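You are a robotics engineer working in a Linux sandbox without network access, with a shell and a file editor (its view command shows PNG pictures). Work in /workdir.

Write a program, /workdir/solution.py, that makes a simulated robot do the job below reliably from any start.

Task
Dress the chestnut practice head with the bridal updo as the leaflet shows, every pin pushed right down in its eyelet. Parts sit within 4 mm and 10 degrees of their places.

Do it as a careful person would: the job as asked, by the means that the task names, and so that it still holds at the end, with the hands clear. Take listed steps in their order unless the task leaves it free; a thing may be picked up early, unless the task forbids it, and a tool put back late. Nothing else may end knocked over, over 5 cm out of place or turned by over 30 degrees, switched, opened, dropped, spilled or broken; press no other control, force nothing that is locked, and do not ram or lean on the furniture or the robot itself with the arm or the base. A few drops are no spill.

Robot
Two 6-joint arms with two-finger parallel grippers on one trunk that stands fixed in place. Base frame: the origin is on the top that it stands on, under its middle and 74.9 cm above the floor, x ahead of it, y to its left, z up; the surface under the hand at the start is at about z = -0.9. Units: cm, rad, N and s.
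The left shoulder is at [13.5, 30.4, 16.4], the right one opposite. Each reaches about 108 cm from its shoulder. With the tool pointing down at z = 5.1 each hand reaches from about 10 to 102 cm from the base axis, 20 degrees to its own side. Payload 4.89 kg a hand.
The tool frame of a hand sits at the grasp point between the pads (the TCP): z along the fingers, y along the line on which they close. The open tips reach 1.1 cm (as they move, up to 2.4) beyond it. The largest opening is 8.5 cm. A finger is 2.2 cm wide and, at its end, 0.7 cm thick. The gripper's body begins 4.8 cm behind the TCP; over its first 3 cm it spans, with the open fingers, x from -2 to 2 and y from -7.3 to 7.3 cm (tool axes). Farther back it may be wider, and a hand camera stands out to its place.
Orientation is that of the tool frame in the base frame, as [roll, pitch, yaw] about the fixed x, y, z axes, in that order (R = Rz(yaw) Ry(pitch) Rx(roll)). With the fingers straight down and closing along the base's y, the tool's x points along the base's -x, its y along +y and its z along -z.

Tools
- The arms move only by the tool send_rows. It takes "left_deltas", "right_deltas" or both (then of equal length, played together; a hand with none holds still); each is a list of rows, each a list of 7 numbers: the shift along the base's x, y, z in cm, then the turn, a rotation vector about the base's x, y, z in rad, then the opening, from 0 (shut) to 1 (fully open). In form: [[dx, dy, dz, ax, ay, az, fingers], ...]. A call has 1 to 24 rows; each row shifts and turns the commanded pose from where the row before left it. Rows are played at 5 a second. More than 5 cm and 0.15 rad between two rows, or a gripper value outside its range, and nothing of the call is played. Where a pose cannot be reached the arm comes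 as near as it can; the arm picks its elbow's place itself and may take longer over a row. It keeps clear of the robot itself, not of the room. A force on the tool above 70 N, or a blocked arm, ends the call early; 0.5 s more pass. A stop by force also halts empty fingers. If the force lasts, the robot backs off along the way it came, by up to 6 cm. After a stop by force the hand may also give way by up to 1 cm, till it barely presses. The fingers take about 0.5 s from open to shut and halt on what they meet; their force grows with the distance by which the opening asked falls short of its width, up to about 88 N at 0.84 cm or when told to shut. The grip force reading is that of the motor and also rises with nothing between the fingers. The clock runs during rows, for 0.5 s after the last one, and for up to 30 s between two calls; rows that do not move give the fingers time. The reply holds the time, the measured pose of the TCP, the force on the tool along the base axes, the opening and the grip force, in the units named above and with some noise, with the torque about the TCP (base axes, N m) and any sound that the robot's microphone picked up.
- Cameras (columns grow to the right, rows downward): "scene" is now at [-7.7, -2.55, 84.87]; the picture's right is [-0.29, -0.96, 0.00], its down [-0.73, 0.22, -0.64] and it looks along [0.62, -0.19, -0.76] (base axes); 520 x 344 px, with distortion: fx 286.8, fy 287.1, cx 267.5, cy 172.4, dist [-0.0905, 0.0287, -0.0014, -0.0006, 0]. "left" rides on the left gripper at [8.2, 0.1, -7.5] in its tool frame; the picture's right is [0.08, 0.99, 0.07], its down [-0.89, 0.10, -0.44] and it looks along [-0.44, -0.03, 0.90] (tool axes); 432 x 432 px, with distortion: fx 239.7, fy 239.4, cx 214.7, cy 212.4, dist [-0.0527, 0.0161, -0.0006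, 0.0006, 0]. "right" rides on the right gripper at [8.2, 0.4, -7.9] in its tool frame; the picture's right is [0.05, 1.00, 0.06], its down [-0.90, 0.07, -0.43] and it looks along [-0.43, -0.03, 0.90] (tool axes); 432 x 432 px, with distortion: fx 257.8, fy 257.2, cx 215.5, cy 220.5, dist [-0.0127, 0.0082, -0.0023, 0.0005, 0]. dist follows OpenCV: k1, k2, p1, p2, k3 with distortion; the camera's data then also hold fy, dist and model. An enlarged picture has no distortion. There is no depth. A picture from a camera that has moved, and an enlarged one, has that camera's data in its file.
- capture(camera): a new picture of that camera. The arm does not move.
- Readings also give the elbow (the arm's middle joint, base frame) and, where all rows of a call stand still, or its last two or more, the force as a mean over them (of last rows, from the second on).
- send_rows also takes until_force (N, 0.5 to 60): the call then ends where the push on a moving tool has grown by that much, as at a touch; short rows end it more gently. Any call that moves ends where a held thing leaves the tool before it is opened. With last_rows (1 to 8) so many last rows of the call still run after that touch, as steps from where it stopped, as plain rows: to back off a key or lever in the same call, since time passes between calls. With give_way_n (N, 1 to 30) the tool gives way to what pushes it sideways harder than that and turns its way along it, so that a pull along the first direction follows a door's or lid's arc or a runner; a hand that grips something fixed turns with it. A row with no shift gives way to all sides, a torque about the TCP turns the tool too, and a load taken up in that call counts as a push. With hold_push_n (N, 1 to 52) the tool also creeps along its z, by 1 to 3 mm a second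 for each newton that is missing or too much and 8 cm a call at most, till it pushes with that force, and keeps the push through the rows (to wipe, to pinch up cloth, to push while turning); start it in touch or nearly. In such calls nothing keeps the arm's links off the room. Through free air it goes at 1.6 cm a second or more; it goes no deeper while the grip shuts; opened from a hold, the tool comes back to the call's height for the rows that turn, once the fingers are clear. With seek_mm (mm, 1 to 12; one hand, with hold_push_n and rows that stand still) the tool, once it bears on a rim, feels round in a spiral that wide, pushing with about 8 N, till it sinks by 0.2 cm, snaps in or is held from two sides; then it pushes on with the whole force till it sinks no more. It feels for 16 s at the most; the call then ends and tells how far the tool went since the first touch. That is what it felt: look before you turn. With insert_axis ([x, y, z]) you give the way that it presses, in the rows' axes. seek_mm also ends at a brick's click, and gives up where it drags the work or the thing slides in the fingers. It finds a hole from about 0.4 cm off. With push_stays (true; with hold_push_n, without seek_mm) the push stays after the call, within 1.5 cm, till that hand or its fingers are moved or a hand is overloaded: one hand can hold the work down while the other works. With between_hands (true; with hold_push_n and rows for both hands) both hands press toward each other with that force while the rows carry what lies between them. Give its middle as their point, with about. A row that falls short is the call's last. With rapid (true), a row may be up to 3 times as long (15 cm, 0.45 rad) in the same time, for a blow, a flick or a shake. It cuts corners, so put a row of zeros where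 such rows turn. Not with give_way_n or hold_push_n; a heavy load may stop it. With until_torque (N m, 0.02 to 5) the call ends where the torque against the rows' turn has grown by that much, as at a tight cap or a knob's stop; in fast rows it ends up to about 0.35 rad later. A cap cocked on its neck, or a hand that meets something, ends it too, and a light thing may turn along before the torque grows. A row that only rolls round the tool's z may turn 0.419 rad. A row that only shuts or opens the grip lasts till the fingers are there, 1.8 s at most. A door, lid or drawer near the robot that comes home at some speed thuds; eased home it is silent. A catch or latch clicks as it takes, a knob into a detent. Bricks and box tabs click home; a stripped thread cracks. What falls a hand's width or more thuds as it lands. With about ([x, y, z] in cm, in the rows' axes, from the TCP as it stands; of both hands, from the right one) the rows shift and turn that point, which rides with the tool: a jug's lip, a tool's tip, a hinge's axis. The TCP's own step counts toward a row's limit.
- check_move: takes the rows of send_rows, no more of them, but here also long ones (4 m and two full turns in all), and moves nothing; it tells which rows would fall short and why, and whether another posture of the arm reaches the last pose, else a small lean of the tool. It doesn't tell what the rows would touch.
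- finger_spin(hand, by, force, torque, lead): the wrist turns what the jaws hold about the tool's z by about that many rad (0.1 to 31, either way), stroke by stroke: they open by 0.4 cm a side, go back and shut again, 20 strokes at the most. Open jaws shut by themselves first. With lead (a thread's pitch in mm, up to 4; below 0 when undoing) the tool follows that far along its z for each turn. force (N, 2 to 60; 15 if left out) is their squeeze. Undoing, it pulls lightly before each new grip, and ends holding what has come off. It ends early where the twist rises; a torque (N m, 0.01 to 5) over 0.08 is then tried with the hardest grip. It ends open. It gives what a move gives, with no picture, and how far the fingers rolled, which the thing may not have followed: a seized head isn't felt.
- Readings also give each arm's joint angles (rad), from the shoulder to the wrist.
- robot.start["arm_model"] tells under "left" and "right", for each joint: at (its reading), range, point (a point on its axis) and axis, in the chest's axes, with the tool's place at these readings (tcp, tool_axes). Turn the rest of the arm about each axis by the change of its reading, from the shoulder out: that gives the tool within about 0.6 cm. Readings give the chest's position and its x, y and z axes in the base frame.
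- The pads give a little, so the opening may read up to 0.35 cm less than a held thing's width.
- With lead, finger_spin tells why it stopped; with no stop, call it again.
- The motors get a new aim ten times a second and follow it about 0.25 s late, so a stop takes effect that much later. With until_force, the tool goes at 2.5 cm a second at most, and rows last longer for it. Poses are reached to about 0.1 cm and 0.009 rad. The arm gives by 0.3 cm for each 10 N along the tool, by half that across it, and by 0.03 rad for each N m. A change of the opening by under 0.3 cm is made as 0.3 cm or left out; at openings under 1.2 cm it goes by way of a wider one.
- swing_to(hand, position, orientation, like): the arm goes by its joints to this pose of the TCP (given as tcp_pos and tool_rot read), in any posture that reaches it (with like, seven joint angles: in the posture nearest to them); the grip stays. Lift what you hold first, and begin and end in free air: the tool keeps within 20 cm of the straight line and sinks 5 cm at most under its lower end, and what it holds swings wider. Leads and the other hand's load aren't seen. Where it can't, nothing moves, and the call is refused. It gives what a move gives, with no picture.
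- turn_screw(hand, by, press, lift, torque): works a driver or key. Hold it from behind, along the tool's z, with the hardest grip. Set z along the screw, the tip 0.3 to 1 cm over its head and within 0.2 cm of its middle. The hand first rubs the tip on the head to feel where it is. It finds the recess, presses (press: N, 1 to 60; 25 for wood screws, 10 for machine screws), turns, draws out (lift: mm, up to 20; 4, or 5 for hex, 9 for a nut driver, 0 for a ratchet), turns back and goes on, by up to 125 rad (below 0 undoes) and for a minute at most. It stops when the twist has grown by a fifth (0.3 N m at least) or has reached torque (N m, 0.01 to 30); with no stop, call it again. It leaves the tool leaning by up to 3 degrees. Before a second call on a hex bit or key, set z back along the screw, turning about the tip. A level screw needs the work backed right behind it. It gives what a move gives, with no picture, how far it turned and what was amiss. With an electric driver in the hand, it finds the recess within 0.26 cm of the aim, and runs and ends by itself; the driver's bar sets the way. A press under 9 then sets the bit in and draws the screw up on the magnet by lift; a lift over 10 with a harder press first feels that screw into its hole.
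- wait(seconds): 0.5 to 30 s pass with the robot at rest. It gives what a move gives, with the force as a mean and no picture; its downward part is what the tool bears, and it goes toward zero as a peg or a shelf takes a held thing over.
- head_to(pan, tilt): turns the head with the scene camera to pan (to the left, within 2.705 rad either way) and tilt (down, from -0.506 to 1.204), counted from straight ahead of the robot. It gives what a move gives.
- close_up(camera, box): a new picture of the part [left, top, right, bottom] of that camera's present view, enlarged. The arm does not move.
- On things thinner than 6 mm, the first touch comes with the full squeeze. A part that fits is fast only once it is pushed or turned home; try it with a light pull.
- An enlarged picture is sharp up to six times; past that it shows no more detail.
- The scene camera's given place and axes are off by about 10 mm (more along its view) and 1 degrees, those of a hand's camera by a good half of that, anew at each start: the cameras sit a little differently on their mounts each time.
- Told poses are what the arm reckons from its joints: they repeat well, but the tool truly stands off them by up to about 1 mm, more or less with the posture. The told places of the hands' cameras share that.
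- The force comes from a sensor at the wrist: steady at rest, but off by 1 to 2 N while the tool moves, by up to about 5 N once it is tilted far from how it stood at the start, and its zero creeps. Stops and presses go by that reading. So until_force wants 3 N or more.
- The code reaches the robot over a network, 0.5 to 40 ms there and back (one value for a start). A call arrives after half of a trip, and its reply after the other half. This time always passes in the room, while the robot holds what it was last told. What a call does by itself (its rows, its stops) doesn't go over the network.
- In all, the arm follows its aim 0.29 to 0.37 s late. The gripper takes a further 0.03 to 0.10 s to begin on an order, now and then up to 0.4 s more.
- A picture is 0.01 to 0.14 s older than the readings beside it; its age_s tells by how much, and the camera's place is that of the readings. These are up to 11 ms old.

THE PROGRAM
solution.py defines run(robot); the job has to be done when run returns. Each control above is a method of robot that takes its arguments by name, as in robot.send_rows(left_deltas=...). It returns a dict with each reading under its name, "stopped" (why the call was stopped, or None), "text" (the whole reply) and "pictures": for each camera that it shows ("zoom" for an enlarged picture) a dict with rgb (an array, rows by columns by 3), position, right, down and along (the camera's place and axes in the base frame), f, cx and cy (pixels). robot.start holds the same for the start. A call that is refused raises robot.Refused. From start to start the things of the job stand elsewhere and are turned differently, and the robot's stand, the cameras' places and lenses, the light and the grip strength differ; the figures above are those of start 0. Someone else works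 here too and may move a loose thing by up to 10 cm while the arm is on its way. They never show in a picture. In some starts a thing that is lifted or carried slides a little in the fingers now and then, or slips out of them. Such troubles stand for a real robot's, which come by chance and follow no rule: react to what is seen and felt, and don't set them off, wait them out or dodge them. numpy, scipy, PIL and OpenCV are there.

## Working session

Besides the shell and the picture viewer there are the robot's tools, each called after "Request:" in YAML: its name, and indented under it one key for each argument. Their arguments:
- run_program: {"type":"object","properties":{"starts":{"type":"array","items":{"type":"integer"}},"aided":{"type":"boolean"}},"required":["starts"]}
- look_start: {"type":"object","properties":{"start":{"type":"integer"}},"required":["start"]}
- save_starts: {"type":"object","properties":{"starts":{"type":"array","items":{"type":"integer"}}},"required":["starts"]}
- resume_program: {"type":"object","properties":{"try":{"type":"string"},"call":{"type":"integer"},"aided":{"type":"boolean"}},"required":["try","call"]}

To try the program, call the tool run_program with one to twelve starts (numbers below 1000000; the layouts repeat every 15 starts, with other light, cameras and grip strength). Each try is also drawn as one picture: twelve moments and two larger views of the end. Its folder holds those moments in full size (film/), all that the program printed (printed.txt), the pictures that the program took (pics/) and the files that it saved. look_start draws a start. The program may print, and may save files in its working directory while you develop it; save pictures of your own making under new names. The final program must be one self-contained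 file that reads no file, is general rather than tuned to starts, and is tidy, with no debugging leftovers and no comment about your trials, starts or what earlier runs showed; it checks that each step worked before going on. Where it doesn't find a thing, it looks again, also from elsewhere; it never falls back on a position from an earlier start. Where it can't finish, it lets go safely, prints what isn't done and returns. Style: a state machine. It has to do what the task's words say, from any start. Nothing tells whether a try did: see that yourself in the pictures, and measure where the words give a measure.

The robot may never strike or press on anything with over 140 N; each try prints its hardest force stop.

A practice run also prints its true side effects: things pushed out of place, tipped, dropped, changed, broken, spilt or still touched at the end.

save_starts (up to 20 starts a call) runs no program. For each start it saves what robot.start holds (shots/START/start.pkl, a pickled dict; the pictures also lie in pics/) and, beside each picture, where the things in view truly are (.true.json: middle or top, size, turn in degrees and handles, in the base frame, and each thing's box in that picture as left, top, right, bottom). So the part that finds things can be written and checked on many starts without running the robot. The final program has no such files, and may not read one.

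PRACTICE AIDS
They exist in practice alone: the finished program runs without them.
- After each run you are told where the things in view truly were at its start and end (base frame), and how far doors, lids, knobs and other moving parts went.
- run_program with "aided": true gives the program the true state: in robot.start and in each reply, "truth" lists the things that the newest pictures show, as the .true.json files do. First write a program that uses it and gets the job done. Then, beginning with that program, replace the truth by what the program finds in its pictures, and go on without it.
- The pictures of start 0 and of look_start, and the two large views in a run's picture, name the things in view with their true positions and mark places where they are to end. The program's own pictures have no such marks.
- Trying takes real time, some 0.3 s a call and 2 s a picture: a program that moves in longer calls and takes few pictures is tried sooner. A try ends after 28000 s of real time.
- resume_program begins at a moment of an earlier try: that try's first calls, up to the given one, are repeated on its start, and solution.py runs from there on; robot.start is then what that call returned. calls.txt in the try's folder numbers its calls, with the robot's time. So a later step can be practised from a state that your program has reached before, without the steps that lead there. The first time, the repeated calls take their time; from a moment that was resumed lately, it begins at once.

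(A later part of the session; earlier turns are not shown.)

```bash
cd /workdir && cat src/h_job.py
```

```text
# ---------------------------------------------------------------- the job

class Job:
    """The state machine. Each state is a method that returns the next state."""
    MOST_SETBACKS = 30
    # For the left arm, from the head's foot: where the camera goes and what it looks at. The right arm mirrors them.
    SURVEY = (((12, 16, 45), (2, 16, 0)), ((14, 44, 45), (-4, 32, 0)), ((-12, 58, 45), (-18, 36, 0)),
              ((-24, 38, 48), (-2, 26, 0)), ((-30, 8, 48), (-14, 10, 0)), ((-16, 35, 66), (-32, 35, 8)))

    def __init__(self, robot):
        self.robot, self.random = robot, np.random.default_rng(0)
        self.bench = Bench(np.array([80.0, 0, 0]), 0.0)
        self.arms = [Arm(robot, hand, self.obstacles) for hand in HANDS]
        self.arms[0].partner, self.arms[1].partner = self.arms[::-1]
        self.part = self.move = self.hold = self.seat = self.put = None
        self.hair, self.views = {}, []
        self.surveys = self.setbacks = self.misses = self.detours = 0
        self.gauged = self.direct = False
        self.in_doubt = True

    def obstacles(self):
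        return self.bench.obstacles()

    def run(self):
        state = self.find_head
        while state:
            state = self.step(state)
        if self.bench.wanted():
            print("Not done:", ", ".join(self.bench.wanted()))

    def step(self, state):
        try:
            return state()
        except (Setback, self.robot.Refused) as trouble:
            print(f"Setback in {state.__name__}: {trouble}.")
            self.setbacks += 1
            self.in_doubt |= isinstance(trouble, Mislaid)
            return self.recover if self.setbacks < self.MOST_SETBACKS + 5 else None

    # -- states that find the work

    def find_head(self):
        for arm in self.arms:
            arm.park()
        for pan, tilt in ((0.0, 0.85), (0.3, 0.75), (-0.3, 0.75), (0.0, 0.6)):
            self.robot.head_to(pan=pan, tilt=tilt)
            found = find_head_roughly(Picture(self.robot.capture(camera="scene")["pictures"]["scene"], np.zeros(6)))
            if found:
                self.bench, self.hair = Bench(*found), {}
                return self.calibrate
        raise Setback("the head was not found")

    def calibrate(self):
        """Looks at the stub's eyelet from all sides: that gives its place and the errors of the cameras' mounts."""
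        tops, hair = [], {}
        for arm in self.arms:
            arm.partner.park()
            fit = self.fit_mount(arm)
            tops.append(fit.point)
            self.bench.set_head(np.mean(tops, 0), (fit.point[2] + 0.9) / HEAD_HEIGHT)
            angles, radii = grid(np.arange(60) * np.pi / 30, np.arange(2, 5.5, 0.3))
            hair[arm] = colours([view for view, _ in fit.views], fit.point - 2.7 * UP + heading(angles) * radii[:, None])
        if norm(tops[0] - tops[1]) > 0.5:
            raise Setback("the two cameras disagree about the stub")
        self.hair = hair
        return self.survey

    def fit_mount(self, arm):
        fit, sights, eyes = MountFit(self.bench.top), sights_round((0.7, 0.95, 1.25), 12), []
        for _ in range(16):
            if len(fit.views) < 3:
                aims = ((0, -0.25),) if len(fit.views) < 2 else ((-0.5, -0.5), (0.5, -0.5), (0, 0.12), (-0.5, 0), (0.5, 0))
                distances = (22, 28) if len(fit.views) < 2 else (14, 19, 30)
                postures = np.vstack([arm.viewpoints(fit.point, sights, distance, aim)[0]
                                      for distance in distances for aim in aims])
            cameras = arm.camera_pose(*arm.linkage.pose(postures))
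            merits = fit.gain(*cameras) - 0.3 * arm.effort(postures) - sum(9 * (norm(cameras[0] - eye) < 4) for eye in eyes)
            arm.travel(postures[np.argmax(merits + self.random.uniform(0, 0.3, len(merits)))])
            width = 12 if len(fit.views) < 2 else 6
            picture = arm.close_up(fit.point, width)
            eyes.append(picture.place)
            eyelet = find_eyelet(picture, fit.point, width)
            if eyelet is not None:
                fit.add(picture, picture.project(eyelet))
                arm.fix = fit.fix
            if np.sum(fit.misses < 0.12) >= 9:
                return fit
        raise Setback(f"the {arm.hand} camera does not find the stub's eyelet")

    def survey(self):
        """Looks over the whole table, each time from somewhat other places, and takes stock."""
        bench, pictures = self.bench, []
        for arm in self.arms[::-1]:
            mirror, own = np.array([1, np.sign(arm.linkage.base[1]), 1]), []
            arm.set_grip(MAX_OPENING)
            arm.partner.park()
            for view in self.SURVEY:
                view = view + self.random.uniform(-1, 1, (2, 3)) * [(12, 12, 4), (6, 6, 0)] * min(self.surveys, 1)
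                arm.look_from(*bench.at(mirror * view))
                own += arm.overview()
            arm.palette.learn(self.hair[arm], colours(own, bench.area(1.0, (-22, 14), (-45, 45))))
            pictures += own
        self.surveys += 1
        mask_above(pictures, [bench.head] + bench.worn, bench.floor + 5)
        if not self.gauged:
            self.gauge(pictures)
        bench.take_stock(pictures)
        if not bench.next_parts() or (bench.missing() and self.surveys < 3):
            raise Mislaid(f"not every {bench.missing()[0]} was found")
        self.in_doubt = False
        return self.inspect

    def gauge(self, pictures):
        """Finds the size of the things from how far the ring lies below the stub, and the way that the head faces."""
        bench = self.bench
        places = bench.area(1.0)
        ring = find_hoop(bench.kit["ring"], pictures, places[norm(places - bench.at((0, 0, 0))) > 10])
        if ring is None:
            raise Mislaid("the ring was not found")
        views = self.look_at(ring, 2)
        ring = max((fit_hoop(kit(scale)["ring"], ring.centre, views) for scale in np.arange(0.88, 1.13, 0.015)),
                   key=lambda fit: fit.share(views, fit.shape.pieces[1:], 0.08))
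        scale = (bench.top[2] - ring.centre[2] - ring.shape.top) / 20.9
        if abs(scale - ring.shape.scale) > 0.035:
            raise Mislaid("the ring's size does not agree with the head's")
        bench.set_head(bench.top, scale)
        screw = find_screws(pictures, bench.head, bench.scale)
        if screw is None:
            raise Mislaid("the screws of the head's foot were not found")
        bench.direction, self.gauged = wrap(screw - np.pi / 4, np.pi / 2), True

    def look_at(self, thing, count):
        """Close pictures of a thing from different sides, by the nearer arm if that gets a plain view."""
        others = self.bench.things(thing)
        blockers = [obstacle for other in others for obstacle in other.obstacles()]
        pictures = []
        for _ in range(count):
            views = []
            for arm in sorted(self.arms, key=lambda arm: norm(arm.linkage.base - thing.centre) - 15 * (arm is self.arm)):
                if not views or views[0][1] > 0.3:
                    views.append((*arm.best_view(thing.landmarks(), blockers, (0.65, 0.9, 1.15, 1.4), (27, 38), pictures), arm))
            posture, _, arm = min(views, key=lambda view: view[1])
            if posture is None:
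                raise Setback(f"there is no view of the {thing.name}")
            arm.travel(posture)
            pictures.append(arm.close_up(thing.centre, 2 * thing.shape.section.reach + 4))
        mask_above(pictures, [other for other in others if not isinstance(other.shape, Pin)], thing.centre[2] + 1)
        return pictures

    # -- states that fetch a part

    def inspect(self):
        """Chooses the next part, one that lies badly before one that stands, and finds its exact pose."""
        bench = self.bench
        if not bench.wanted():
            return self.finish
        if not bench.next_parts():
            return self.survey
        part = self.part = min(bench.next_parts(),
                               key=lambda thing: 3 * bench.troubles(thing) + thing.axis[2] - 2 * (thing is self.part))
        self.views = self.look_at(part, 2)
        seen = bench.locate(part, self.views)
        if seen.share(self.views, part.shape.bulk, 0.4) < (0.35 if bench.troubles(part) else 0.5):
            raise Mislaid(f"the {part.name} is not where it was")
        part.centre, part.axes = seen.centre, seen.axes
        return self.plan

    def plan(self):
        """Plans to bring the part straight to a seat, or else to a better place on the table."""
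        bench, part = self.bench, self.part
        obstacles, seats = bench.obstacles(part), Poses.into(*bench.seats(), 3.0)
        holds = holds_for(part.shape)
        for hold in holds:
            hold.cost += self.random.uniform(0, 4 * bench.troubles(part))

        def aside(arm):
            return resting_poses(arm, part, bench)

        direct = plan_move(self.arms, part, holds, Poses.of(part, 36), lambda arm: seats, obstacles)
        self.move, patience = direct, 4 + 3 * self.detours
        if not direct or direct.cost > patience + 4:
            detour = plan_move(self.arms, part, holds, Poses.of(part, 36), aside, obstacles)
            if isinstance(part.shape, Pin) and (not detour or detour.take.cost > 4.5):
                detour = min(filter(None, (detour, plan_rescue(self.arms, part, aside, bench))),
                             key=lambda move: move.take.cost - 2 * (move is detour), default=None)
            if detour and (not direct or detour.cost + patience < direct.cost):
                self.move = detour
        if not self.move:
            raise Setback(f"there is no way to take the {part.name}")
        self.arm, self.put, self.direct = self.move.arm, self.move.put, self.move is direct
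        return self.pick

    def pick(self):
        arm, take, part = self.arm, self.move.take, self.part
        arm.set_grip(take.opening)
        arm.go_to(take.place + take.empty_way, take.axes)
        picture = arm.close_up(part.centre, 2 * part.shape.section.reach + 2)
        if part.share([picture], part.shape.bulk, 0.5) < 0.3 / (1 + 3 * self.bench.troubles(part)):
            raise Setback(f"the {part.name} seems to have moved")
        arm.slide(take.place + 0.2 * take.empty_way, take.axes) and arm.slide(take.place, take.axes, 0.25)
        if norm(arm.place - take.place) > 0.45:
            raise Mislaid(f"the fingers met something at the {part.name}")
        if take.hold.scrapes:
            arm.slide(take.place - 0.5 * UP, take.axes, 0.06, 3)
        arm.set_grip(take.hold.width - (0.9 * part.shape.radius if part.name == "curl" else 0.8))
        arm.settle()
        if not arm.grips():
            raise Mislaid(f"the fingers missed the {part.name}")
        self.hold, arm.load, self.misses = take.hold.as_seen(part, arm), take.hold.load(part.shape), 0
        self.bench.loose.remove(part)
        if not arm.slide(arm.place + take.loaded_way, until_force=15) or not arm.grips():
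            arm.set_grip(take.opening)
            raise Mislaid(f"the {part.name} did not come along")
        return self.carry

    def carry(self):
        arm, put = self.arm, self.put
        arm.go_to(put.place + put.loaded_way, put.axes)
        if not arm.grips():
            raise Mislaid(f"the {self.part.name} slipped out")
        return self.align if self.direct else self.lay_down

    def lay_down(self):
        arm, put, part = self.arm, self.put, self.part
        arm.slide(put.place + UP, put.axes) and arm.slide(put.place, put.axes, 0.25, 3)
        laid = self.hold.carried(part.shape, arm)
        part.centre, part.axes = laid.centre, laid.axes
        self.let_go()
        self.bench.loose.append(part)
        self.detours += 1
        if self.detours > 4:
            raise Setback(f"the {part.name} finds no good place on the table")
        return self.inspect

    def let_go(self):
        arm = self.arm
        arm.set_grip(self.hold.width + self.hold.plays[-1])
        self.hold, arm.load = None, arm.load[:0]
        arm.slide(arm.place + self.put.empty_way, until_force=10)

    # -- states that fit a part

    def align(self):
        """Holds the part just over its seat, sees how it truly sits in the fingers, and sets it right."""
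        arm, bench, put = self.arm, self.bench, self.put
        seats, depth = bench.seats()
        self.seat = min(seats, key=lambda seat: norm(seat.centre - put.centre))
        arm.slide(self.at_rim() + UP, put.axes)
        held = self.see_held()
        if held is None:
            return self.try_again()
        self.hold = self.hold.as_seen(held, arm)
        # The part is set upright, or else as nearly upright as its loose fit needs.
        lean = unit(held.axis * [1, 1, 0]) * min(norm(held.axis[:2]), 0.06)
        goals = [Poses.into([self.seat], depth, 1.0, swung(held.axes, way), 10) for way in (UP, UP + lean)]
        stances = [best_stance(arm, self.hold, held.shape, poses, bench.obstacles()) for poses in goals]
        if not any(stances):
            raise Setback(f"the {held.name} sits badly in the fingers")
        self.put = min(filter(None, stances), key=lambda stance: stance.cost + 2 * (stance is stances[1]))
        if norm(turn_between(arm.axes, self.put.axes)) < 0.25:
            return self.lower
        arm.slide(arm.place + 2 * UP)
        arm.go_to(self.at_rim() + 3 * UP, self.put.axes)
        return self.try_again()

    def at_rim(self):
        """Where the tool is when the held part is about to enter its seat."""
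        return self.put.place + (self.seat.centre[2] - self.put.centre[2] + self.bench.seats()[1]) * UP

    def try_again(self):
        self.misses += 1
        if self.misses > 4:
            raise Setback(f"the {self.part.name} does not go in")
        return self.align

    def see_held(self):
        """The held part as its own hand's camera and the other one show it; after a miss it takes a view more."""
        arm, watcher, shape = self.arm, self.arm.partner, self.part.shape
        expected = self.hold.carried(shape, arm)
        blockers = self.bench.obstacles()[1:] + arm.fingers() + expected.bulk()
        if isinstance(shape, Hoop):
            points, width, elevations = expected.landmarks(), 2 * shape.radius + 3, (0.6, 0.8, 1.0)
        else:
            eyelet = self.seat.centre + shape.collar * UP
            points = np.vstack([eyelet + 0.3 * UP, expected.centre + np.c_[[shape.bottom, shape.bottom + 1.2]] * expected.axis])
            width, elevations = 8, (0.3, 0.45, 0.6, 0.8)
        picture, plain, partial, spoilt = arm.close_up(points.mean(0), width), [], [], []
        if in_sight(picture.place, points, blockers, 0.9).min() < 0:
            picture, partial = None, [picture]
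        while len(plain) < 2 + min(self.misses, 1):
            if picture is None:
                posture, _ = watcher.best_view(points, blockers + arm.body(0), elevations, (24, 32), plain, spoilt)
                if posture is None:
                    raise Setback(f"there is no view of the held {shape.name}")
                watcher.travel(posture)
                picture = watcher.close_up(points.mean(0), width)
            confusing = isinstance(shape, Pin) and len(spoilt) < 3 and brass_behind(picture, expected) > 0.13
            (spoilt if confusing else plain).append(picture)
            picture = None
        self.views = partial + plain
        if isinstance(shape, Hoop):
            held, telling = refit(expected, shape.pieces[1:], self.views, 0.3, 0.05), shape.pieces[1:]
        else:
            for picture in self.views:
                register(picture, eyelet, shape.scale)
            held, telling = fit_held_pin(expected, self.views, arm.axes[:, 1]), shape.pieces[:-1]
        return held if held.share(plain, telling) > 0.25 / (1 + self.misses) else None

    def lower(self):
        """Lowers the part into its seat and lets it go. A pin that is half in can pull its bun or ring into place."""
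        arm, put, rim, is_pin = self.arm, self.put, self.at_rim(), isinstance(self.part.shape, Pin)
        arm.slide(rim + 0.7 * UP, put.axes)
        arm.slide(rim + 0.3 * UP, put.axes)
        arm.slide(rim - 0.9 * UP, put.axes, 0.12, 3)
        if arm.place[2] > rim[2] - 0.75:
            arm.slide(rim + UP, until_force=15)
            return self.try_again()
        shift = self.bench.correction(self.seat) if is_pin else np.zeros(3)
        if shift.any():
            arm.slide(arm.place + shift, put.axes, 0.1, 3)
        arm.slide(np.r_[arm.place[:2], put.place[2]], put.axes, 0.25, 3)
        self.let_go()
        self.bench.worn.append(self.seat)
        self.detours = 0
        return self.press if is_pin and not shift.any() else self.check_hoop

    def check_hoop(self):
        """Finds the bun or ring on the head, newly put on or moved; its eyelets are the seats of the pins."""
        bench, is_new = self.bench, isinstance(self.seat.shape, Hoop)
        hoop = self.seat if is_new else bench.bearer(self.seat.name)
        eyelets = list(itertools.compress(hoop.shape.pieces[1:], bench.vacant(hoop.landmarks())))
        self.views = self.look_at(hoop, 2)
        seen = refit(hoop, eyelets, self.views, [0.3, 0.3, 0.3 * is_new], [0.05 * is_new, 0.05 * is_new, 0.05])
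        if seen.share(self.views, eyelets) > 0.3:
            bench.move_worn(hoop, seen)
        elif is_new:
            bench.worn.pop()
            raise Mislaid(f"the {hoop.name} is not on the head")
        return self.inspect if is_new else self.press

    def press(self):
        """Pushes the pin right down with the shut fingertips; where they stop tells whether it is home."""
        seat, bench, choices = self.seat, self.bench, []
        for arm, hold in itertools.product(self.arms, pressing_holds(seat.shape)):
            stance = best_stance(arm, hold, seat.shape, Poses.of(seat, 24, 2.5), bench.obstacles(seat))
            if stance:
                detour = norm(turn_between(arm.axes, stance.axes)) if arm is self.arm else 4
                choices.append((hold.cost + stance.cost + detour, arm, stance))
        if not choices:
            raise Setback(f"there is no way to press the {seat.name}")
        _, arm, stance = min(choices, key=lambda choice: choice[0])
        self.arm = arm
        arm.set_grip(0)
        arm.go_to(stance.place + stance.loaded_way, stance.axes)
        for force in (6, 25, 6):
            arm.slide(stance.place - (0.5 + 0.04 * force) * UP, stance.axes, 0.2, force)
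            proud = self.proud = arm.place[2] - stance.place[2]
            arm.back_off()
            if force < 10 and not 0.15 < proud < seat.shape.collar - seat.shape.bottom - 0.5:
                break
        if not -0.6 < proud < 0.35:
            bench.worn.pop()
            raise Mislaid(f"the {seat.name} is not in its eyelet")
        return self.inspect

    # -- states that end things

    def recover(self):
        """Gets the hand into free air and chooses where to take the job up again."""
        arm = self.arm
        arm.settle()
        if self.part:
            self.bench.trouble_spots.append(self.part.centre)
        if self.hold and not arm.grips():
            self.hold, arm.load, self.in_doubt = None, arm.load[:0], True
        arm.back_off()
        if self.hold:
            return self.set_aside
        if self.setbacks >= self.MOST_SETBACKS:
            return self.finish
        if not self.hair:
            return self.find_head
        return self.survey if self.in_doubt else self.inspect

    def set_aside(self):
        """Plans to lay the held part on the table, or else to put it back."""
        rest = resting_poses(self.arm, self.hold.carried(self.part.shape, self.arm), self.bench)
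        self.put = best_stance(self.arm, self.hold, self.part.shape, rest, self.bench.obstacles()) or self.move.take
        self.direct = False
        return self.carry

    def finish(self):
        for arm in (self.arm, self.arm.partner):
            arm.park()


def run(robot):
    Job(robot).run()
```

```bash
cd /workdir && cat src/g_plan.py; cat src/dbg.py src/dbg2.py
```

```text
# ---------------------------------------------------------------- planning how to take and leave a thing

class Hold:
    """A way to hold a thing: the tool's pose in the thing's frame, and the width between the pads.

    `plays` are the amounts by which the fingers may be opened beyond that width, the roomiest first.
    For a hold that `scrapes`, the fingertips have to go right down to the table.
    """

    def __init__(self, place, axes, width, plays, cost=0.0):
        self.place, self.axes, self.width, self.plays, self.cost = place, axes, width, plays, cost
        self.scrapes = False

    @classmethod
    def by_tips(cls, tips, axes, width, plays, cost):
        return cls(tips - tip_reach(width) * axes[:, 2], axes, width, plays, cost)

    def carried(self, shape, arm):
        """Where the thing is while this arm holds it so."""
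        axes = arm.axes @ self.axes.T
        return Thing(shape, arm.place - axes @ self.place, axes)

    def as_seen(self, thing, arm):
        """This hold, corrected by where the held thing was seen."""
        axes = thing.axes if isinstance(thing.shape, Hoop) else swung(arm.axes @ self.axes.T, thing.axis)
        return Hold((arm.place - thing.centre) @ axes, axes.T @ arm.axes, max(self.width, arm.opening), self.plays)

    def load(self, shape):
        """Balls (tool frame) that cover the held thing."""
        return np.c_[(shape.balls[:, :3] - self.place) @ self.axes, shape.balls[:, 3]]


def slanted(degrees):
    """The tool's axes, turned from straight down about the line on which the fingers close."""
    return turn([0, 1, 0], np.radians(degrees)) @ TOOL_DOWN


def head_holds(pin):
    """Holds by the two sides of a pin's head, at any slant, and with the head nearer to the pads' edges if need be."""
    holds = []
    for slant, aside, (depth, shy, cost) in itertools.product(
            range(-170, 181, 10), (0, -0.6, 0.6), ((0.7, 0, 0), (0.35, 0, 0.5), (0.3, 0.55, 2.0))):
        tips = slanted(slant) @ [aside, 0, depth] + shy * pin.top * np.sign(90 - abs(slant)) * UP
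        holds.append(Hold.by_tips(tips, slanted(slant), 2 * pin.radius, (1.2, 0.6),
                                  cost + abs(aside) + min(abs(slant) / 50, 1.8) ** 2))
    return holds


def cramped_hold(arm, pin, obstacles, by_shaft):
    """A hold of a pin that is hard to get at, by its head or by the end of its shaft, bred for the room it leaves."""
    shape, frame = pin.shape, frame_along(pin.axis)
    if by_shaft:
        height, width, most_skew, most_aside, plays = shape.bottom + 0.6, 0.27 * shape.scale, 0.2, 0.7, (1.6, 1.0)
    else:
        height, width, most_skew, most_aside, plays = 0, 2 * shape.radius, 0.5 if pin.name == "curl" else 0.3, 0.8, (1.3, 0.9)

    def tools(genes):
        axes = Rotation.from_euler("ZXY", genes[:, :3] * [3.5, most_skew, 3.5]).as_matrix() @ TOOL_DOWN
        return (height * UP + most_aside * genes[:, 3:4] * axes[..., 0]
                + (0.6 + 0.3 * genes[:, 4:] - tip_reach(width)) * axes[..., 2]), axes

    def merit(genes):
        places, axes = tools(genes)
        # Shutting on the shaft, the pads must not nip the head: that would shoot the pin away.
        pads = (places[:, 2:] + axes[:, 2] @ finger_corners(width, 1, 0)[:16].T).max(1)
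        nips = by_shaft & (pads > shape.collar - 0.25)
        places, axes = pin.centre + places @ frame.T, frame @ axes
        gaps = [arm.rate(places + 3 * way, axes, obstacles, width + plays[-1])[1] for way in (0, *ways_out(axes))]
        return np.where(nips, -np.inf, np.minimum(gaps[0], 0.6) + np.minimum(np.maximum(*gaps[1:]), 0.25)
                        + 0.04 * (genes[:, 4] - genes[:, 1] ** 2 - genes[:, 3] ** 2))

    genes = arm.random.uniform(-1, 1, (6000, 5))
    for spread in np.geomspace(0.04, 0.004, 6):
        best = genes[np.argsort(-merit(genes))[:20]]
        brood = np.repeat(best, 20, 0) + spread * arm.random.normal(size=(400, 5)) * [1, 8, 1, 12, 12]
        genes = np.vstack([best, np.clip(brood, -1, 1)])
    (place,), (axes,) = tools(best[:1])
    return Hold(place, axes, width, plays, 4 * by_shaft if np.isfinite(merit(best[:1])) else np.inf)


def end_holds(pin, floor):
    """Holds by the two ends of a lying pin, for one that has no room at its sides."""
    axes, along = frame_along(pin.axis), unit(pin.axis * [1, 1, 0])
    ends = np.percentile((pin.surface() - pin.centre) @ along, [0, 100])
    level = np.stack([np.cross(along, UP), along, UP], 1)
    holds = []
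    for slant, aside, flip in itertools.product(range(-42, 43, 3), np.linspace(-0.8, 0.8, 5), (0, np.pi)):
        tool = level @ slanted(slant) @ turn(UP, flip)
        height = floor + 0.15 + FINGER_HALF_WIDTH * abs(tool[2, 0]) - pin.centre[2]
        holds.append(Hold.by_tips(level @ [aside, ends.mean(), height] @ axes, axes.T @ tool, np.ptp(ends), (1.2, 0.6),
                                  2 + abs(aside) + abs(slant) / 10))
        holds[-1].scrapes = pin.centre[2] + pin.shape.bottom * pin.axis[2] < floor + 0.6
    return holds


def corner_holds(bun):
    """Holds by the bun's wall with only a corner of one finger in the hole; a whole finger would wedge there."""
    holds = []
    for slant, flip in itertools.product((45, -45, 37, -37), (0, np.pi)):
        corner = np.array([0, 2.8 * bun.scale, bun.top - 1.2])
        holds.append(Hold.by_tips(corner + slanted(slant) @ [np.sign(slant) * FINGER_HALF_WIDTH, 0, 0],
                                  slanted(slant) @ turn(UP, flip), 3.35 * bun.scale, (1.0,), (45 - abs(slant)) / 4))
    return holds


def wall_holds(ring):
    """Holds by the ring's wall, leaning so that the outer finger all but meets the table and the inner one stays high."""
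    width, play, holds = 2.55 * ring.scale, 0.8, []
    for slant, flip in itertools.product((0, -10, 10), (0, np.pi)):
        tool = turn([1, 0, 0], -0.47) @ slanted(slant) @ turn(UP, flip)
        height = ring.bottom + 0.13 - min((finger_corners(width + play, side, 0) @ tool[2]).min() for side in (-1, 1))
        place = (np.array([0, 5.85 * ring.scale, 0]) - tip_reach(width) * tool[:, 2]) * [1, 1, 0] + height * UP
        holds.append(Hold(place, tool, width, (play,), abs(slant) / 3))
    return holds


def holds_for(shape):
    return {"bun": corner_holds, "ring": wall_holds}.get(shape.name, head_holds)(shape)


def pressing_holds(pin):
    """Ways to set the shut fingertips on a pin's head."""
    return [Hold.by_tips(pin.top * UP + slanted(slant) @ [np.sign(slant), 0, 0], slanted(slant), 0, (0,), abs(slant) / 25)
            for slant in (0, -20, 20, -32, 32, -45, 45)]


class Poses:
    """Poses that a thing may be left in or taken from, each with a cost and the height that it is lowered from."""

    def __init__(self, centres, frames, costs, heights):
        self.frames = frames
        self.centres = np.broadcast_to(centres, (len(frames), 3))
        self.costs, self.heights = np.broadcast_to(costs, len(frames)), np.broadcast_to(heights, len(frames))

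    @classmethod
    def of(cls, thing, count, height=5.0):
        """A round thing as it lies, turned about its axis in so many ways."""
        return cls(thing.centre, frame_along(thing.axis) @ turn(UP, np.arange(count) * 2 * np.pi / count), 0, height)

    @classmethod
    def into(cls, seats, depth, hover, axes=np.eye(3), spin_cost=0.0):
        """In or partly in one of the seats: far enough for the part to find the rest of the way when let go."""
        shape = seats[0].shape
        if isinstance(shape, Hoop):
            spins = bearing(seats[0].axes[:, 0]) - bearing(axes[:, 0]) + np.arange(0, 6.28, shape.pitch)
            shorts = np.arange(0.15, 0.65 * depth, 0.2)
        else:
            spins, shorts = np.arange(20) * np.pi / 10, np.linspace(0.1, depth - 0.95, 4)
        seat, spin, short = grid(np.arange(len(seats)), wrap(spins), shorts)
        frames = turn(UP, spin) @ axes
        centres = np.array([seat.centre for seat in seats])[seat] + short[:, None] * UP + shape.bottom * (UP - frames[:, :, 2])
        return cls(centres, frames, 3 * (short / depth) + spin_cost * np.abs(spin), depth - short + hover)

    def tools(self, holds):
        """The tool's places and axes for every hold (first index) and pose."""
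        places, axes = np.array([hold.place for hold in holds]), np.array([hold.axes for hold in holds])
        return self.centres + np.einsum("pij,hj->hpi", self.frames, places), self.frames @ axes[:, None]


class Stance:
    """Where the tool takes or leaves a thing, and its straight ways from there with and without the thing."""

    def __init__(self, hold, place, axes, opening, centre, cost, empty_way, loaded_way):
        self.hold, self.place, self.axes, self.opening, self.centre = hold, place, axes, opening, centre
        self.cost, self.empty_way, self.loaded_way = cost, empty_way, loaded_way


def awkwardness(arm, places, axes, obstacles, opening):
    """A cost for each tool pose that grows near obstacles and the joints' ends; infinite where it won't do."""
    costs = np.full(places.shape[:-1], np.inf)
    downward = axes[..., 2, 2] < -0.15
    postures, gaps = arm.rate(places[downward], axes[downward], obstacles, opening)
    slack = np.minimum((postures - Linkage.LOW) * [1, 1, 0.55, 1, 1, 1], Linkage.HIGH - postures)
    costs[downward] = np.where(gaps > 0.1, 3 * np.sum(ramp(slack, 0.35, 0) ** 2, -1) + 2 * ramp(gaps, 0.5, 0.1) ** 2
                               + 0.1 * arm.effort(postures), np.inf)
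    return costs


def hold_costs(arm, holds, poses, obstacles, plays):
    """The cost of each play, hold and pose."""
    places, axes = poses.tools(holds)
    return np.array([awkwardness(arm, places, axes, obstacles, holds[0].width + play) + 1.5 * tighter + poses.costs
                     for tighter, play in enumerate(plays)])


def ways_out(axes):
    """The ways on which open fingers may leave a thing: as nearly up as can be, and back along themselves."""
    return unit(UP - axes[..., 2:, 1] * axes[..., 1]), -axes[..., 2]


def free_way(arm, place, axes, ways, obstacles, opening, load=None):
    """The first of the straight ways from a tool pose on which neither arm nor load comes too near anything."""
    for way in ways:
        places = place + np.array([0, 0.1, 0.25, 0.45, 0.7, 1.0])[:, None] * way
        postures, gaps = arm.rate(places[1:], np.tile(axes, (5, 1, 1)), obstacles, opening)
        if gaps.min() < 0.08 or np.ptp(postures, axis=0).max() > 1:
            continue
        if load is not None:
            gaps = clearance(places[:, None] + load[:, :3] @ axes.T, load[:, 3], obstacles[1:])
            if gaps.min() < min(gaps[0], 0.2) - 0.15:
                continue
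        return way
    return None


def best_stance(arm, hold, shape, poses, obstacles, taking=False):
    """The cheapest stance for this hold among the poses, or None."""
    plays = hold.plays if taking else hold.plays[-1:]
    costs = hold_costs(arm, [hold], poses, obstacles, plays)[:, 0]
    (places,), (tools,) = poses.tools([hold])
    for play, pose in zip(*np.unravel_index(np.argsort(costs, axis=None)[:min(12, np.isfinite(costs).sum())], costs.shape)):
        place, axes, opening, height = places[pose], tools[pose], hold.width + plays[play], poses.heights[pose]
        rise, back = ways_out(axes)
        empty_way = free_way(arm, place, axes, max(height, 3) * np.array([rise, back]), obstacles, opening)
        if empty_way is None:
            continue
        stuck_in = isinstance(shape, Pin) and poses.frames[pose][2, 2] > 0.97
        lifts = [UP, unit(UP + back), back] if taking and not stuck_in else [UP]
        loaded_way = free_way(arm, place, axes, height * np.array(lifts), obstacles, hold.width,
                              hold.load(shape) if len(lifts) > 1 else None)
        if loaded_way is not None:
            return Stance(hold, place, axes, opening, poses.centres[pose], costs[play, pose], empty_way, loaded_way)
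    return None


class Move:
    """How one arm takes a thing and where it leaves it."""

    def __init__(self, arm, take, put):
        self.arm, self.take, self.put = arm, take, put
        self.cost = take.hold.cost + take.cost + put.cost


def plan_move(arms, thing, holds, starts, goals, obstacles):
    """The cheapest move of a thing from one of the starts to one of each arm's goals, or None."""
    options = []
    for arm in arms:
        costs = hold_costs(arm, holds, starts, obstacles, holds[0].plays).min((0, 2))
        options += [(cost + hold.cost, arm, hold) for cost, hold in zip(costs, holds) if np.isfinite(cost + hold.cost)]
    best, ends = None, {}
    for cost, arm, hold in sorted(options, key=lambda option: option[0]):
        if best and cost > best.cost - 0.6:
            break
        if arm not in ends:
            ends[arm] = goals(arm)
        put = best_stance(arm, hold, thing.shape, ends[arm], obstacles)
        if put and (not best or cost + put.cost < best.cost):
            take = best_stance(arm, hold, thing.shape, starts, obstacles, taking=True)
            if take and (not best or Move(arm, take, put).cost < best.cost):
                best = Move(arm, take, put)
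    return best


def plan_rescue(arms, pin, goals, bench):
    """A move for a pin that none of the usual holds can take, or None."""
    for give in (0, 0.35):
        obstacles = bench.obstacles(pin, give)
        choices = [([arm], [cramped_hold(arm, pin, obstacles, by_shaft)]) for arm in arms for by_shaft in (False, True) * 2]
        if abs(pin.axis[2]) < 0.6:
            choices.append((arms, end_holds(pin, bench.floor)))
        moves = [plan_move(some, pin, holds, Poses.of(pin, 1, 3.0), goals, obstacles) for some, holds in choices]
        if any(moves):
            return min(filter(None, moves), key=lambda move: move.cost + arms[0].random.uniform(0, 6 * bench.troubles(pin)))
    return None


def resting_poses(arm, thing, bench):
    """Poses on free parts of the table from which this arm can take the thing well."""
    shape, spots = thing.shape, bench.area(3, (-27, 1), (-39, 40))
    room = np.minimum(bench.room(spots + UP, thing, 10), bench.room(spots + 11 * UP, thing, 10)) - shape.radius
    spots, room = spots[room > 2.0], room[room > 2.0]
    spot, yaw = grid(np.arange(len(spots)), np.arange(12) * np.pi / 6)
    if isinstance(shape, Hoop):
        lying, holds = turn(UP, yaw), holds_for(shape)[:2]
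        attitudes, extras, drops = np.eye(3)[None], np.zeros(1), (0.15,)
    else:
        lying = turn(UP, yaw) @ turn([0, 1, 0], np.pi / 2)
        holds = [Hold.by_tips(np.zeros(3), slanted(-45) @ turn(UP, flip), 2 * shape.radius, (1.2,), 0) for flip in (0, np.pi)]
        as_it_is = angle_between(thing.axis, UP) - np.pi / 2
        attitudes = np.vstack([turn([0, 1, 0], [0, -0.25, 0.17, as_it_is]) @ turn(UP, flip) for flip in (0, np.pi)])
        extras, drops = np.tile([0, 0.5, 1, 7 * abs(as_it_is)], 2), (0.15, 0.45, 0.75)
    handy = Poses(spots[spot] + 1.5 * UP, lying, 0, 0)
    costs = (hold_costs(arm, holds, handy, bench.obstacles(thing), (1.2,)).min((0, 1))
             + (0.03 * norm(spots - thing.centre) + 4 * ramp(room, 7, 2))[spot])
    ranks = np.minimum(costs, 8).reshape(-1, 12).mean(1)
    chosen = []
    for index in np.argsort(ranks):
        if len(chosen) < 4 and all(norm(spots[index] - spots[k]) > 8 for k in chosen):
            chosen.append(index)
    pose, attitude, drop = grid(np.flatnonzero(np.isin(spot, chosen) & np.isfinite(costs)), np.arange(len(attitudes)), drops)
    frames = lying[pose] @ attitudes[attitude]
    centres = spots[spot[pose]] + (shape.lowest(frames[:, :, 2]) + drop)[:, None] * UP
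    return Poses(centres, frames, costs[pose] + 2 * drop + extras[attitude], 4.0)

import pickle, time, os
class Spy:
    """debug wrapper: logs every call and reply"""
    def __init__(s, robot):
        s._r = robot; s.start = robot.start; s.Refused = robot.Refused; s.log = []; s.tag = ''; s.truth = robot.start.get('truth'); s.n=0; s.last=robot.start
        s._add('start', {}, robot.start)
    def _add(s, name, kw, rep):
        rec = dict(rep)
        rec['pictures'] = {c: dict(p, rgb=cv2.imencode('.jpg', np.ascontiguousarray(p['rgb'][:, :, ::-1]), [cv2.IMWRITE_JPEG_QUALITY, 97, cv2.IMWRITE_JPEG_SAMPLING_FACTOR, cv2.IMWRITE_JPEG_SAMPLING_FACTOR_444])[1].tobytes()) for c, p in rep.get('pictures', {}).items()}
        with open('log%02d.pkl' % (s.n//100), 'ab') as f: pickle.dump((s.n, s.tag, name, kw, rec, time.time()), f)
        s.n+=1
    def __getattr__(s, name):
        fn = getattr(s._r, name)
        def call(**kw):
            rep = fn(**kw)
            s._add(name, kw, rep); s.last = rep
            if rep.get('truth'): s.truth = rep['truth']
            return rep
        return call

import sys, types, io, copyreg, traceback
cv2.setNumThreads(1)
_m = types.ModuleType('sol'); _m.__dict__.update(globals()); sys.modules['sol'] = _m
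for _c in list(globals().values()):
    if isinstance(_c, type) and _c.__module__ == Job.__module__ and _c.__name__ in _m.__dict__ and _c.__module__ != 'x':
        try: _c.__module__ = 'sol' if _c is not Job else _c.__module__
        except TypeError: pass
Job.__module__ = 'sol'
_si = Section.__init__
def _sinit(s, c): s._c = c; _si(s, c)
Section.__init__ = _sinit; Section.__getstate__ = lambda s: {'c': s._c}; Section.__setstate__ = lambda s, d: _sinit(s, d['c'])
def _pget(s):
    d = dict(s.__dict__, maps={}); d['rgb'] = cv2.imencode('.jpg', s.rgb, [cv2.IMWRITE_JPEG_QUALITY, 97, cv2.IMWRITE_JPEG_SAMPLING_FACTOR, cv2.IMWRITE_JPEG_SAMPLING_FACTOR_444])[1]; d['masked'] = cv2.imencode('.png', s.masked)[1]; return d
def _pset(s, d): s.__dict__.update(d, rgb=cv2.imdecode(d['rgb'], 1), masked=cv2.imdecode(d['masked'], 0))
Picture.__getstate__ = _pget; Picture.__setstate__ = _pset
class _P(pickle.Pickler):
    def persistent_id(s, o): return 'robot' if isinstance(o, Spy) else None
def load_state(fn, robot):
    u = pickle.Unpickler(open(fn, 'rb')); u.persistent_load = lambda k: robot; return u.load()
Job.MOST_SETBACKS = 8
RESUME = None; STOP_AT = None
def hook(job, name): pass
def run(robot):
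    np.set_printoptions(precision=2, suppress=True, linewidth=200)
    spy = Spy(robot); k = 0; sys.stdout = open('trace.txt', 'a')
    if RESUME: job, name, _ = load_state(RESUME, spy); state = getattr(job, name)
    else: job = Job(spy); state = job.find_head
    while state:
        name = state.__name__; spy.tag = '%d %s' % (k, name)
        job.hair = {a: h[::max(1, len(h) // 800)] for a, h in job.hair.items()}
        with open('states%02d.pkl' % (k // 40), 'ab') as f:
            b = io.BytesIO(); _P(b).dump((job, name, spy.n)); pickle.dump((k, name, spy.n, b.getvalue()), f)
        t0 = time.process_time(); n0 = spy.n
        state = hook(job, name) or job.step(state)
        p = job.part; s = ''
        if name == 'survey': s = f'scale {job.bench.scale:.3f} top {job.bench.top} dir {np.degrees(job.bench.direction):.1f} fittings {len(job.bench.fittings)}'
        if name in ('inspect', 'lay_down') and p: s = f'{p.name} {p.centre} {p.axis}'
        if name == 'plan' and job.move: s = f'{job.arm.hand} direct={job.direct} cost {job.move.cost:.1f} slant {np.degrees(angle_between(job.move.take.hold.axes[:,2],-UP)):.0f}'
        if name == 'pick': s = f'w {job.arm.opening} of {job.move.take.hold.width:.2f} gf {job.arm.squeeze}'
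        if name == 'align' and job.hold and job.put and state == job.lower:
            h = job.hold.carried(p.shape, job.arm); s = f'off {h.centre-job.seat.centre} axis {h.axis} short {(job.put.centre-job.seat.centre)[2]:.2f} shares {np.array([h.share([v], h.shape.pieces[:1] if isinstance(h.shape,Pin) else h.shape.pieces[1:]) for v in job.views])}'
        if name == 'press': s = f'proud {job.proud:.2f}'
        if name == 'check_hoop' and job.bench.worn: h = job.seat if isinstance(job.seat.shape, Hoop) else job.bench.bearer(job.seat.name); q = job.bench.hoop_seat(h.name); s = f'{h.name} off {h.centre-q.centre} turn {np.degrees(turn_between(q.axes,h.axes))}'
        print(f'[{k}] {name} n={n0} t={spy.last.get("time_s")} cpu={time.process_time()-t0:.1f} {s}', flush=True); k += 1
        if STOP_AT and len(job.bench.worn) >= STOP_AT and name != 'finish': state = job.finish
def states(run):
    out = {}
    import glob
    for fn in sorted(glob.glob(run + '/states*.pkl')):
        with open(fn, 'rb') as f:
            while True:
                try: k, name, n, b = pickle.load(f)
                except EOFError: break
                out[k] = (name, n, b)
    return out
def load_state(spec, robot):
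    u = pickle.Unpickler(io.BytesIO(spec if isinstance(spec, bytes) else states(spec[0])[spec[1]][2])); u.persistent_load = lambda k: robot; return u.load()
def resume(run, k, robot):
    np.set_printoptions(precision=2, suppress=True, linewidth=200)
    job, name, _ = load_state(('/workdir/runs/' + run.replace('_', '_start'), k), Spy(robot))
    if 'left_tcp_pos' in robot.start:
        for a in job.arms: a._read(robot.start)
    return job
def true_thing(job, name):
    t = [t for t in job.robot.truth or [] if name in t['name']]
    return [(np.round(x['middle'], 2), x.get('turn_deg', x.get('turn'))) for x in t]
```

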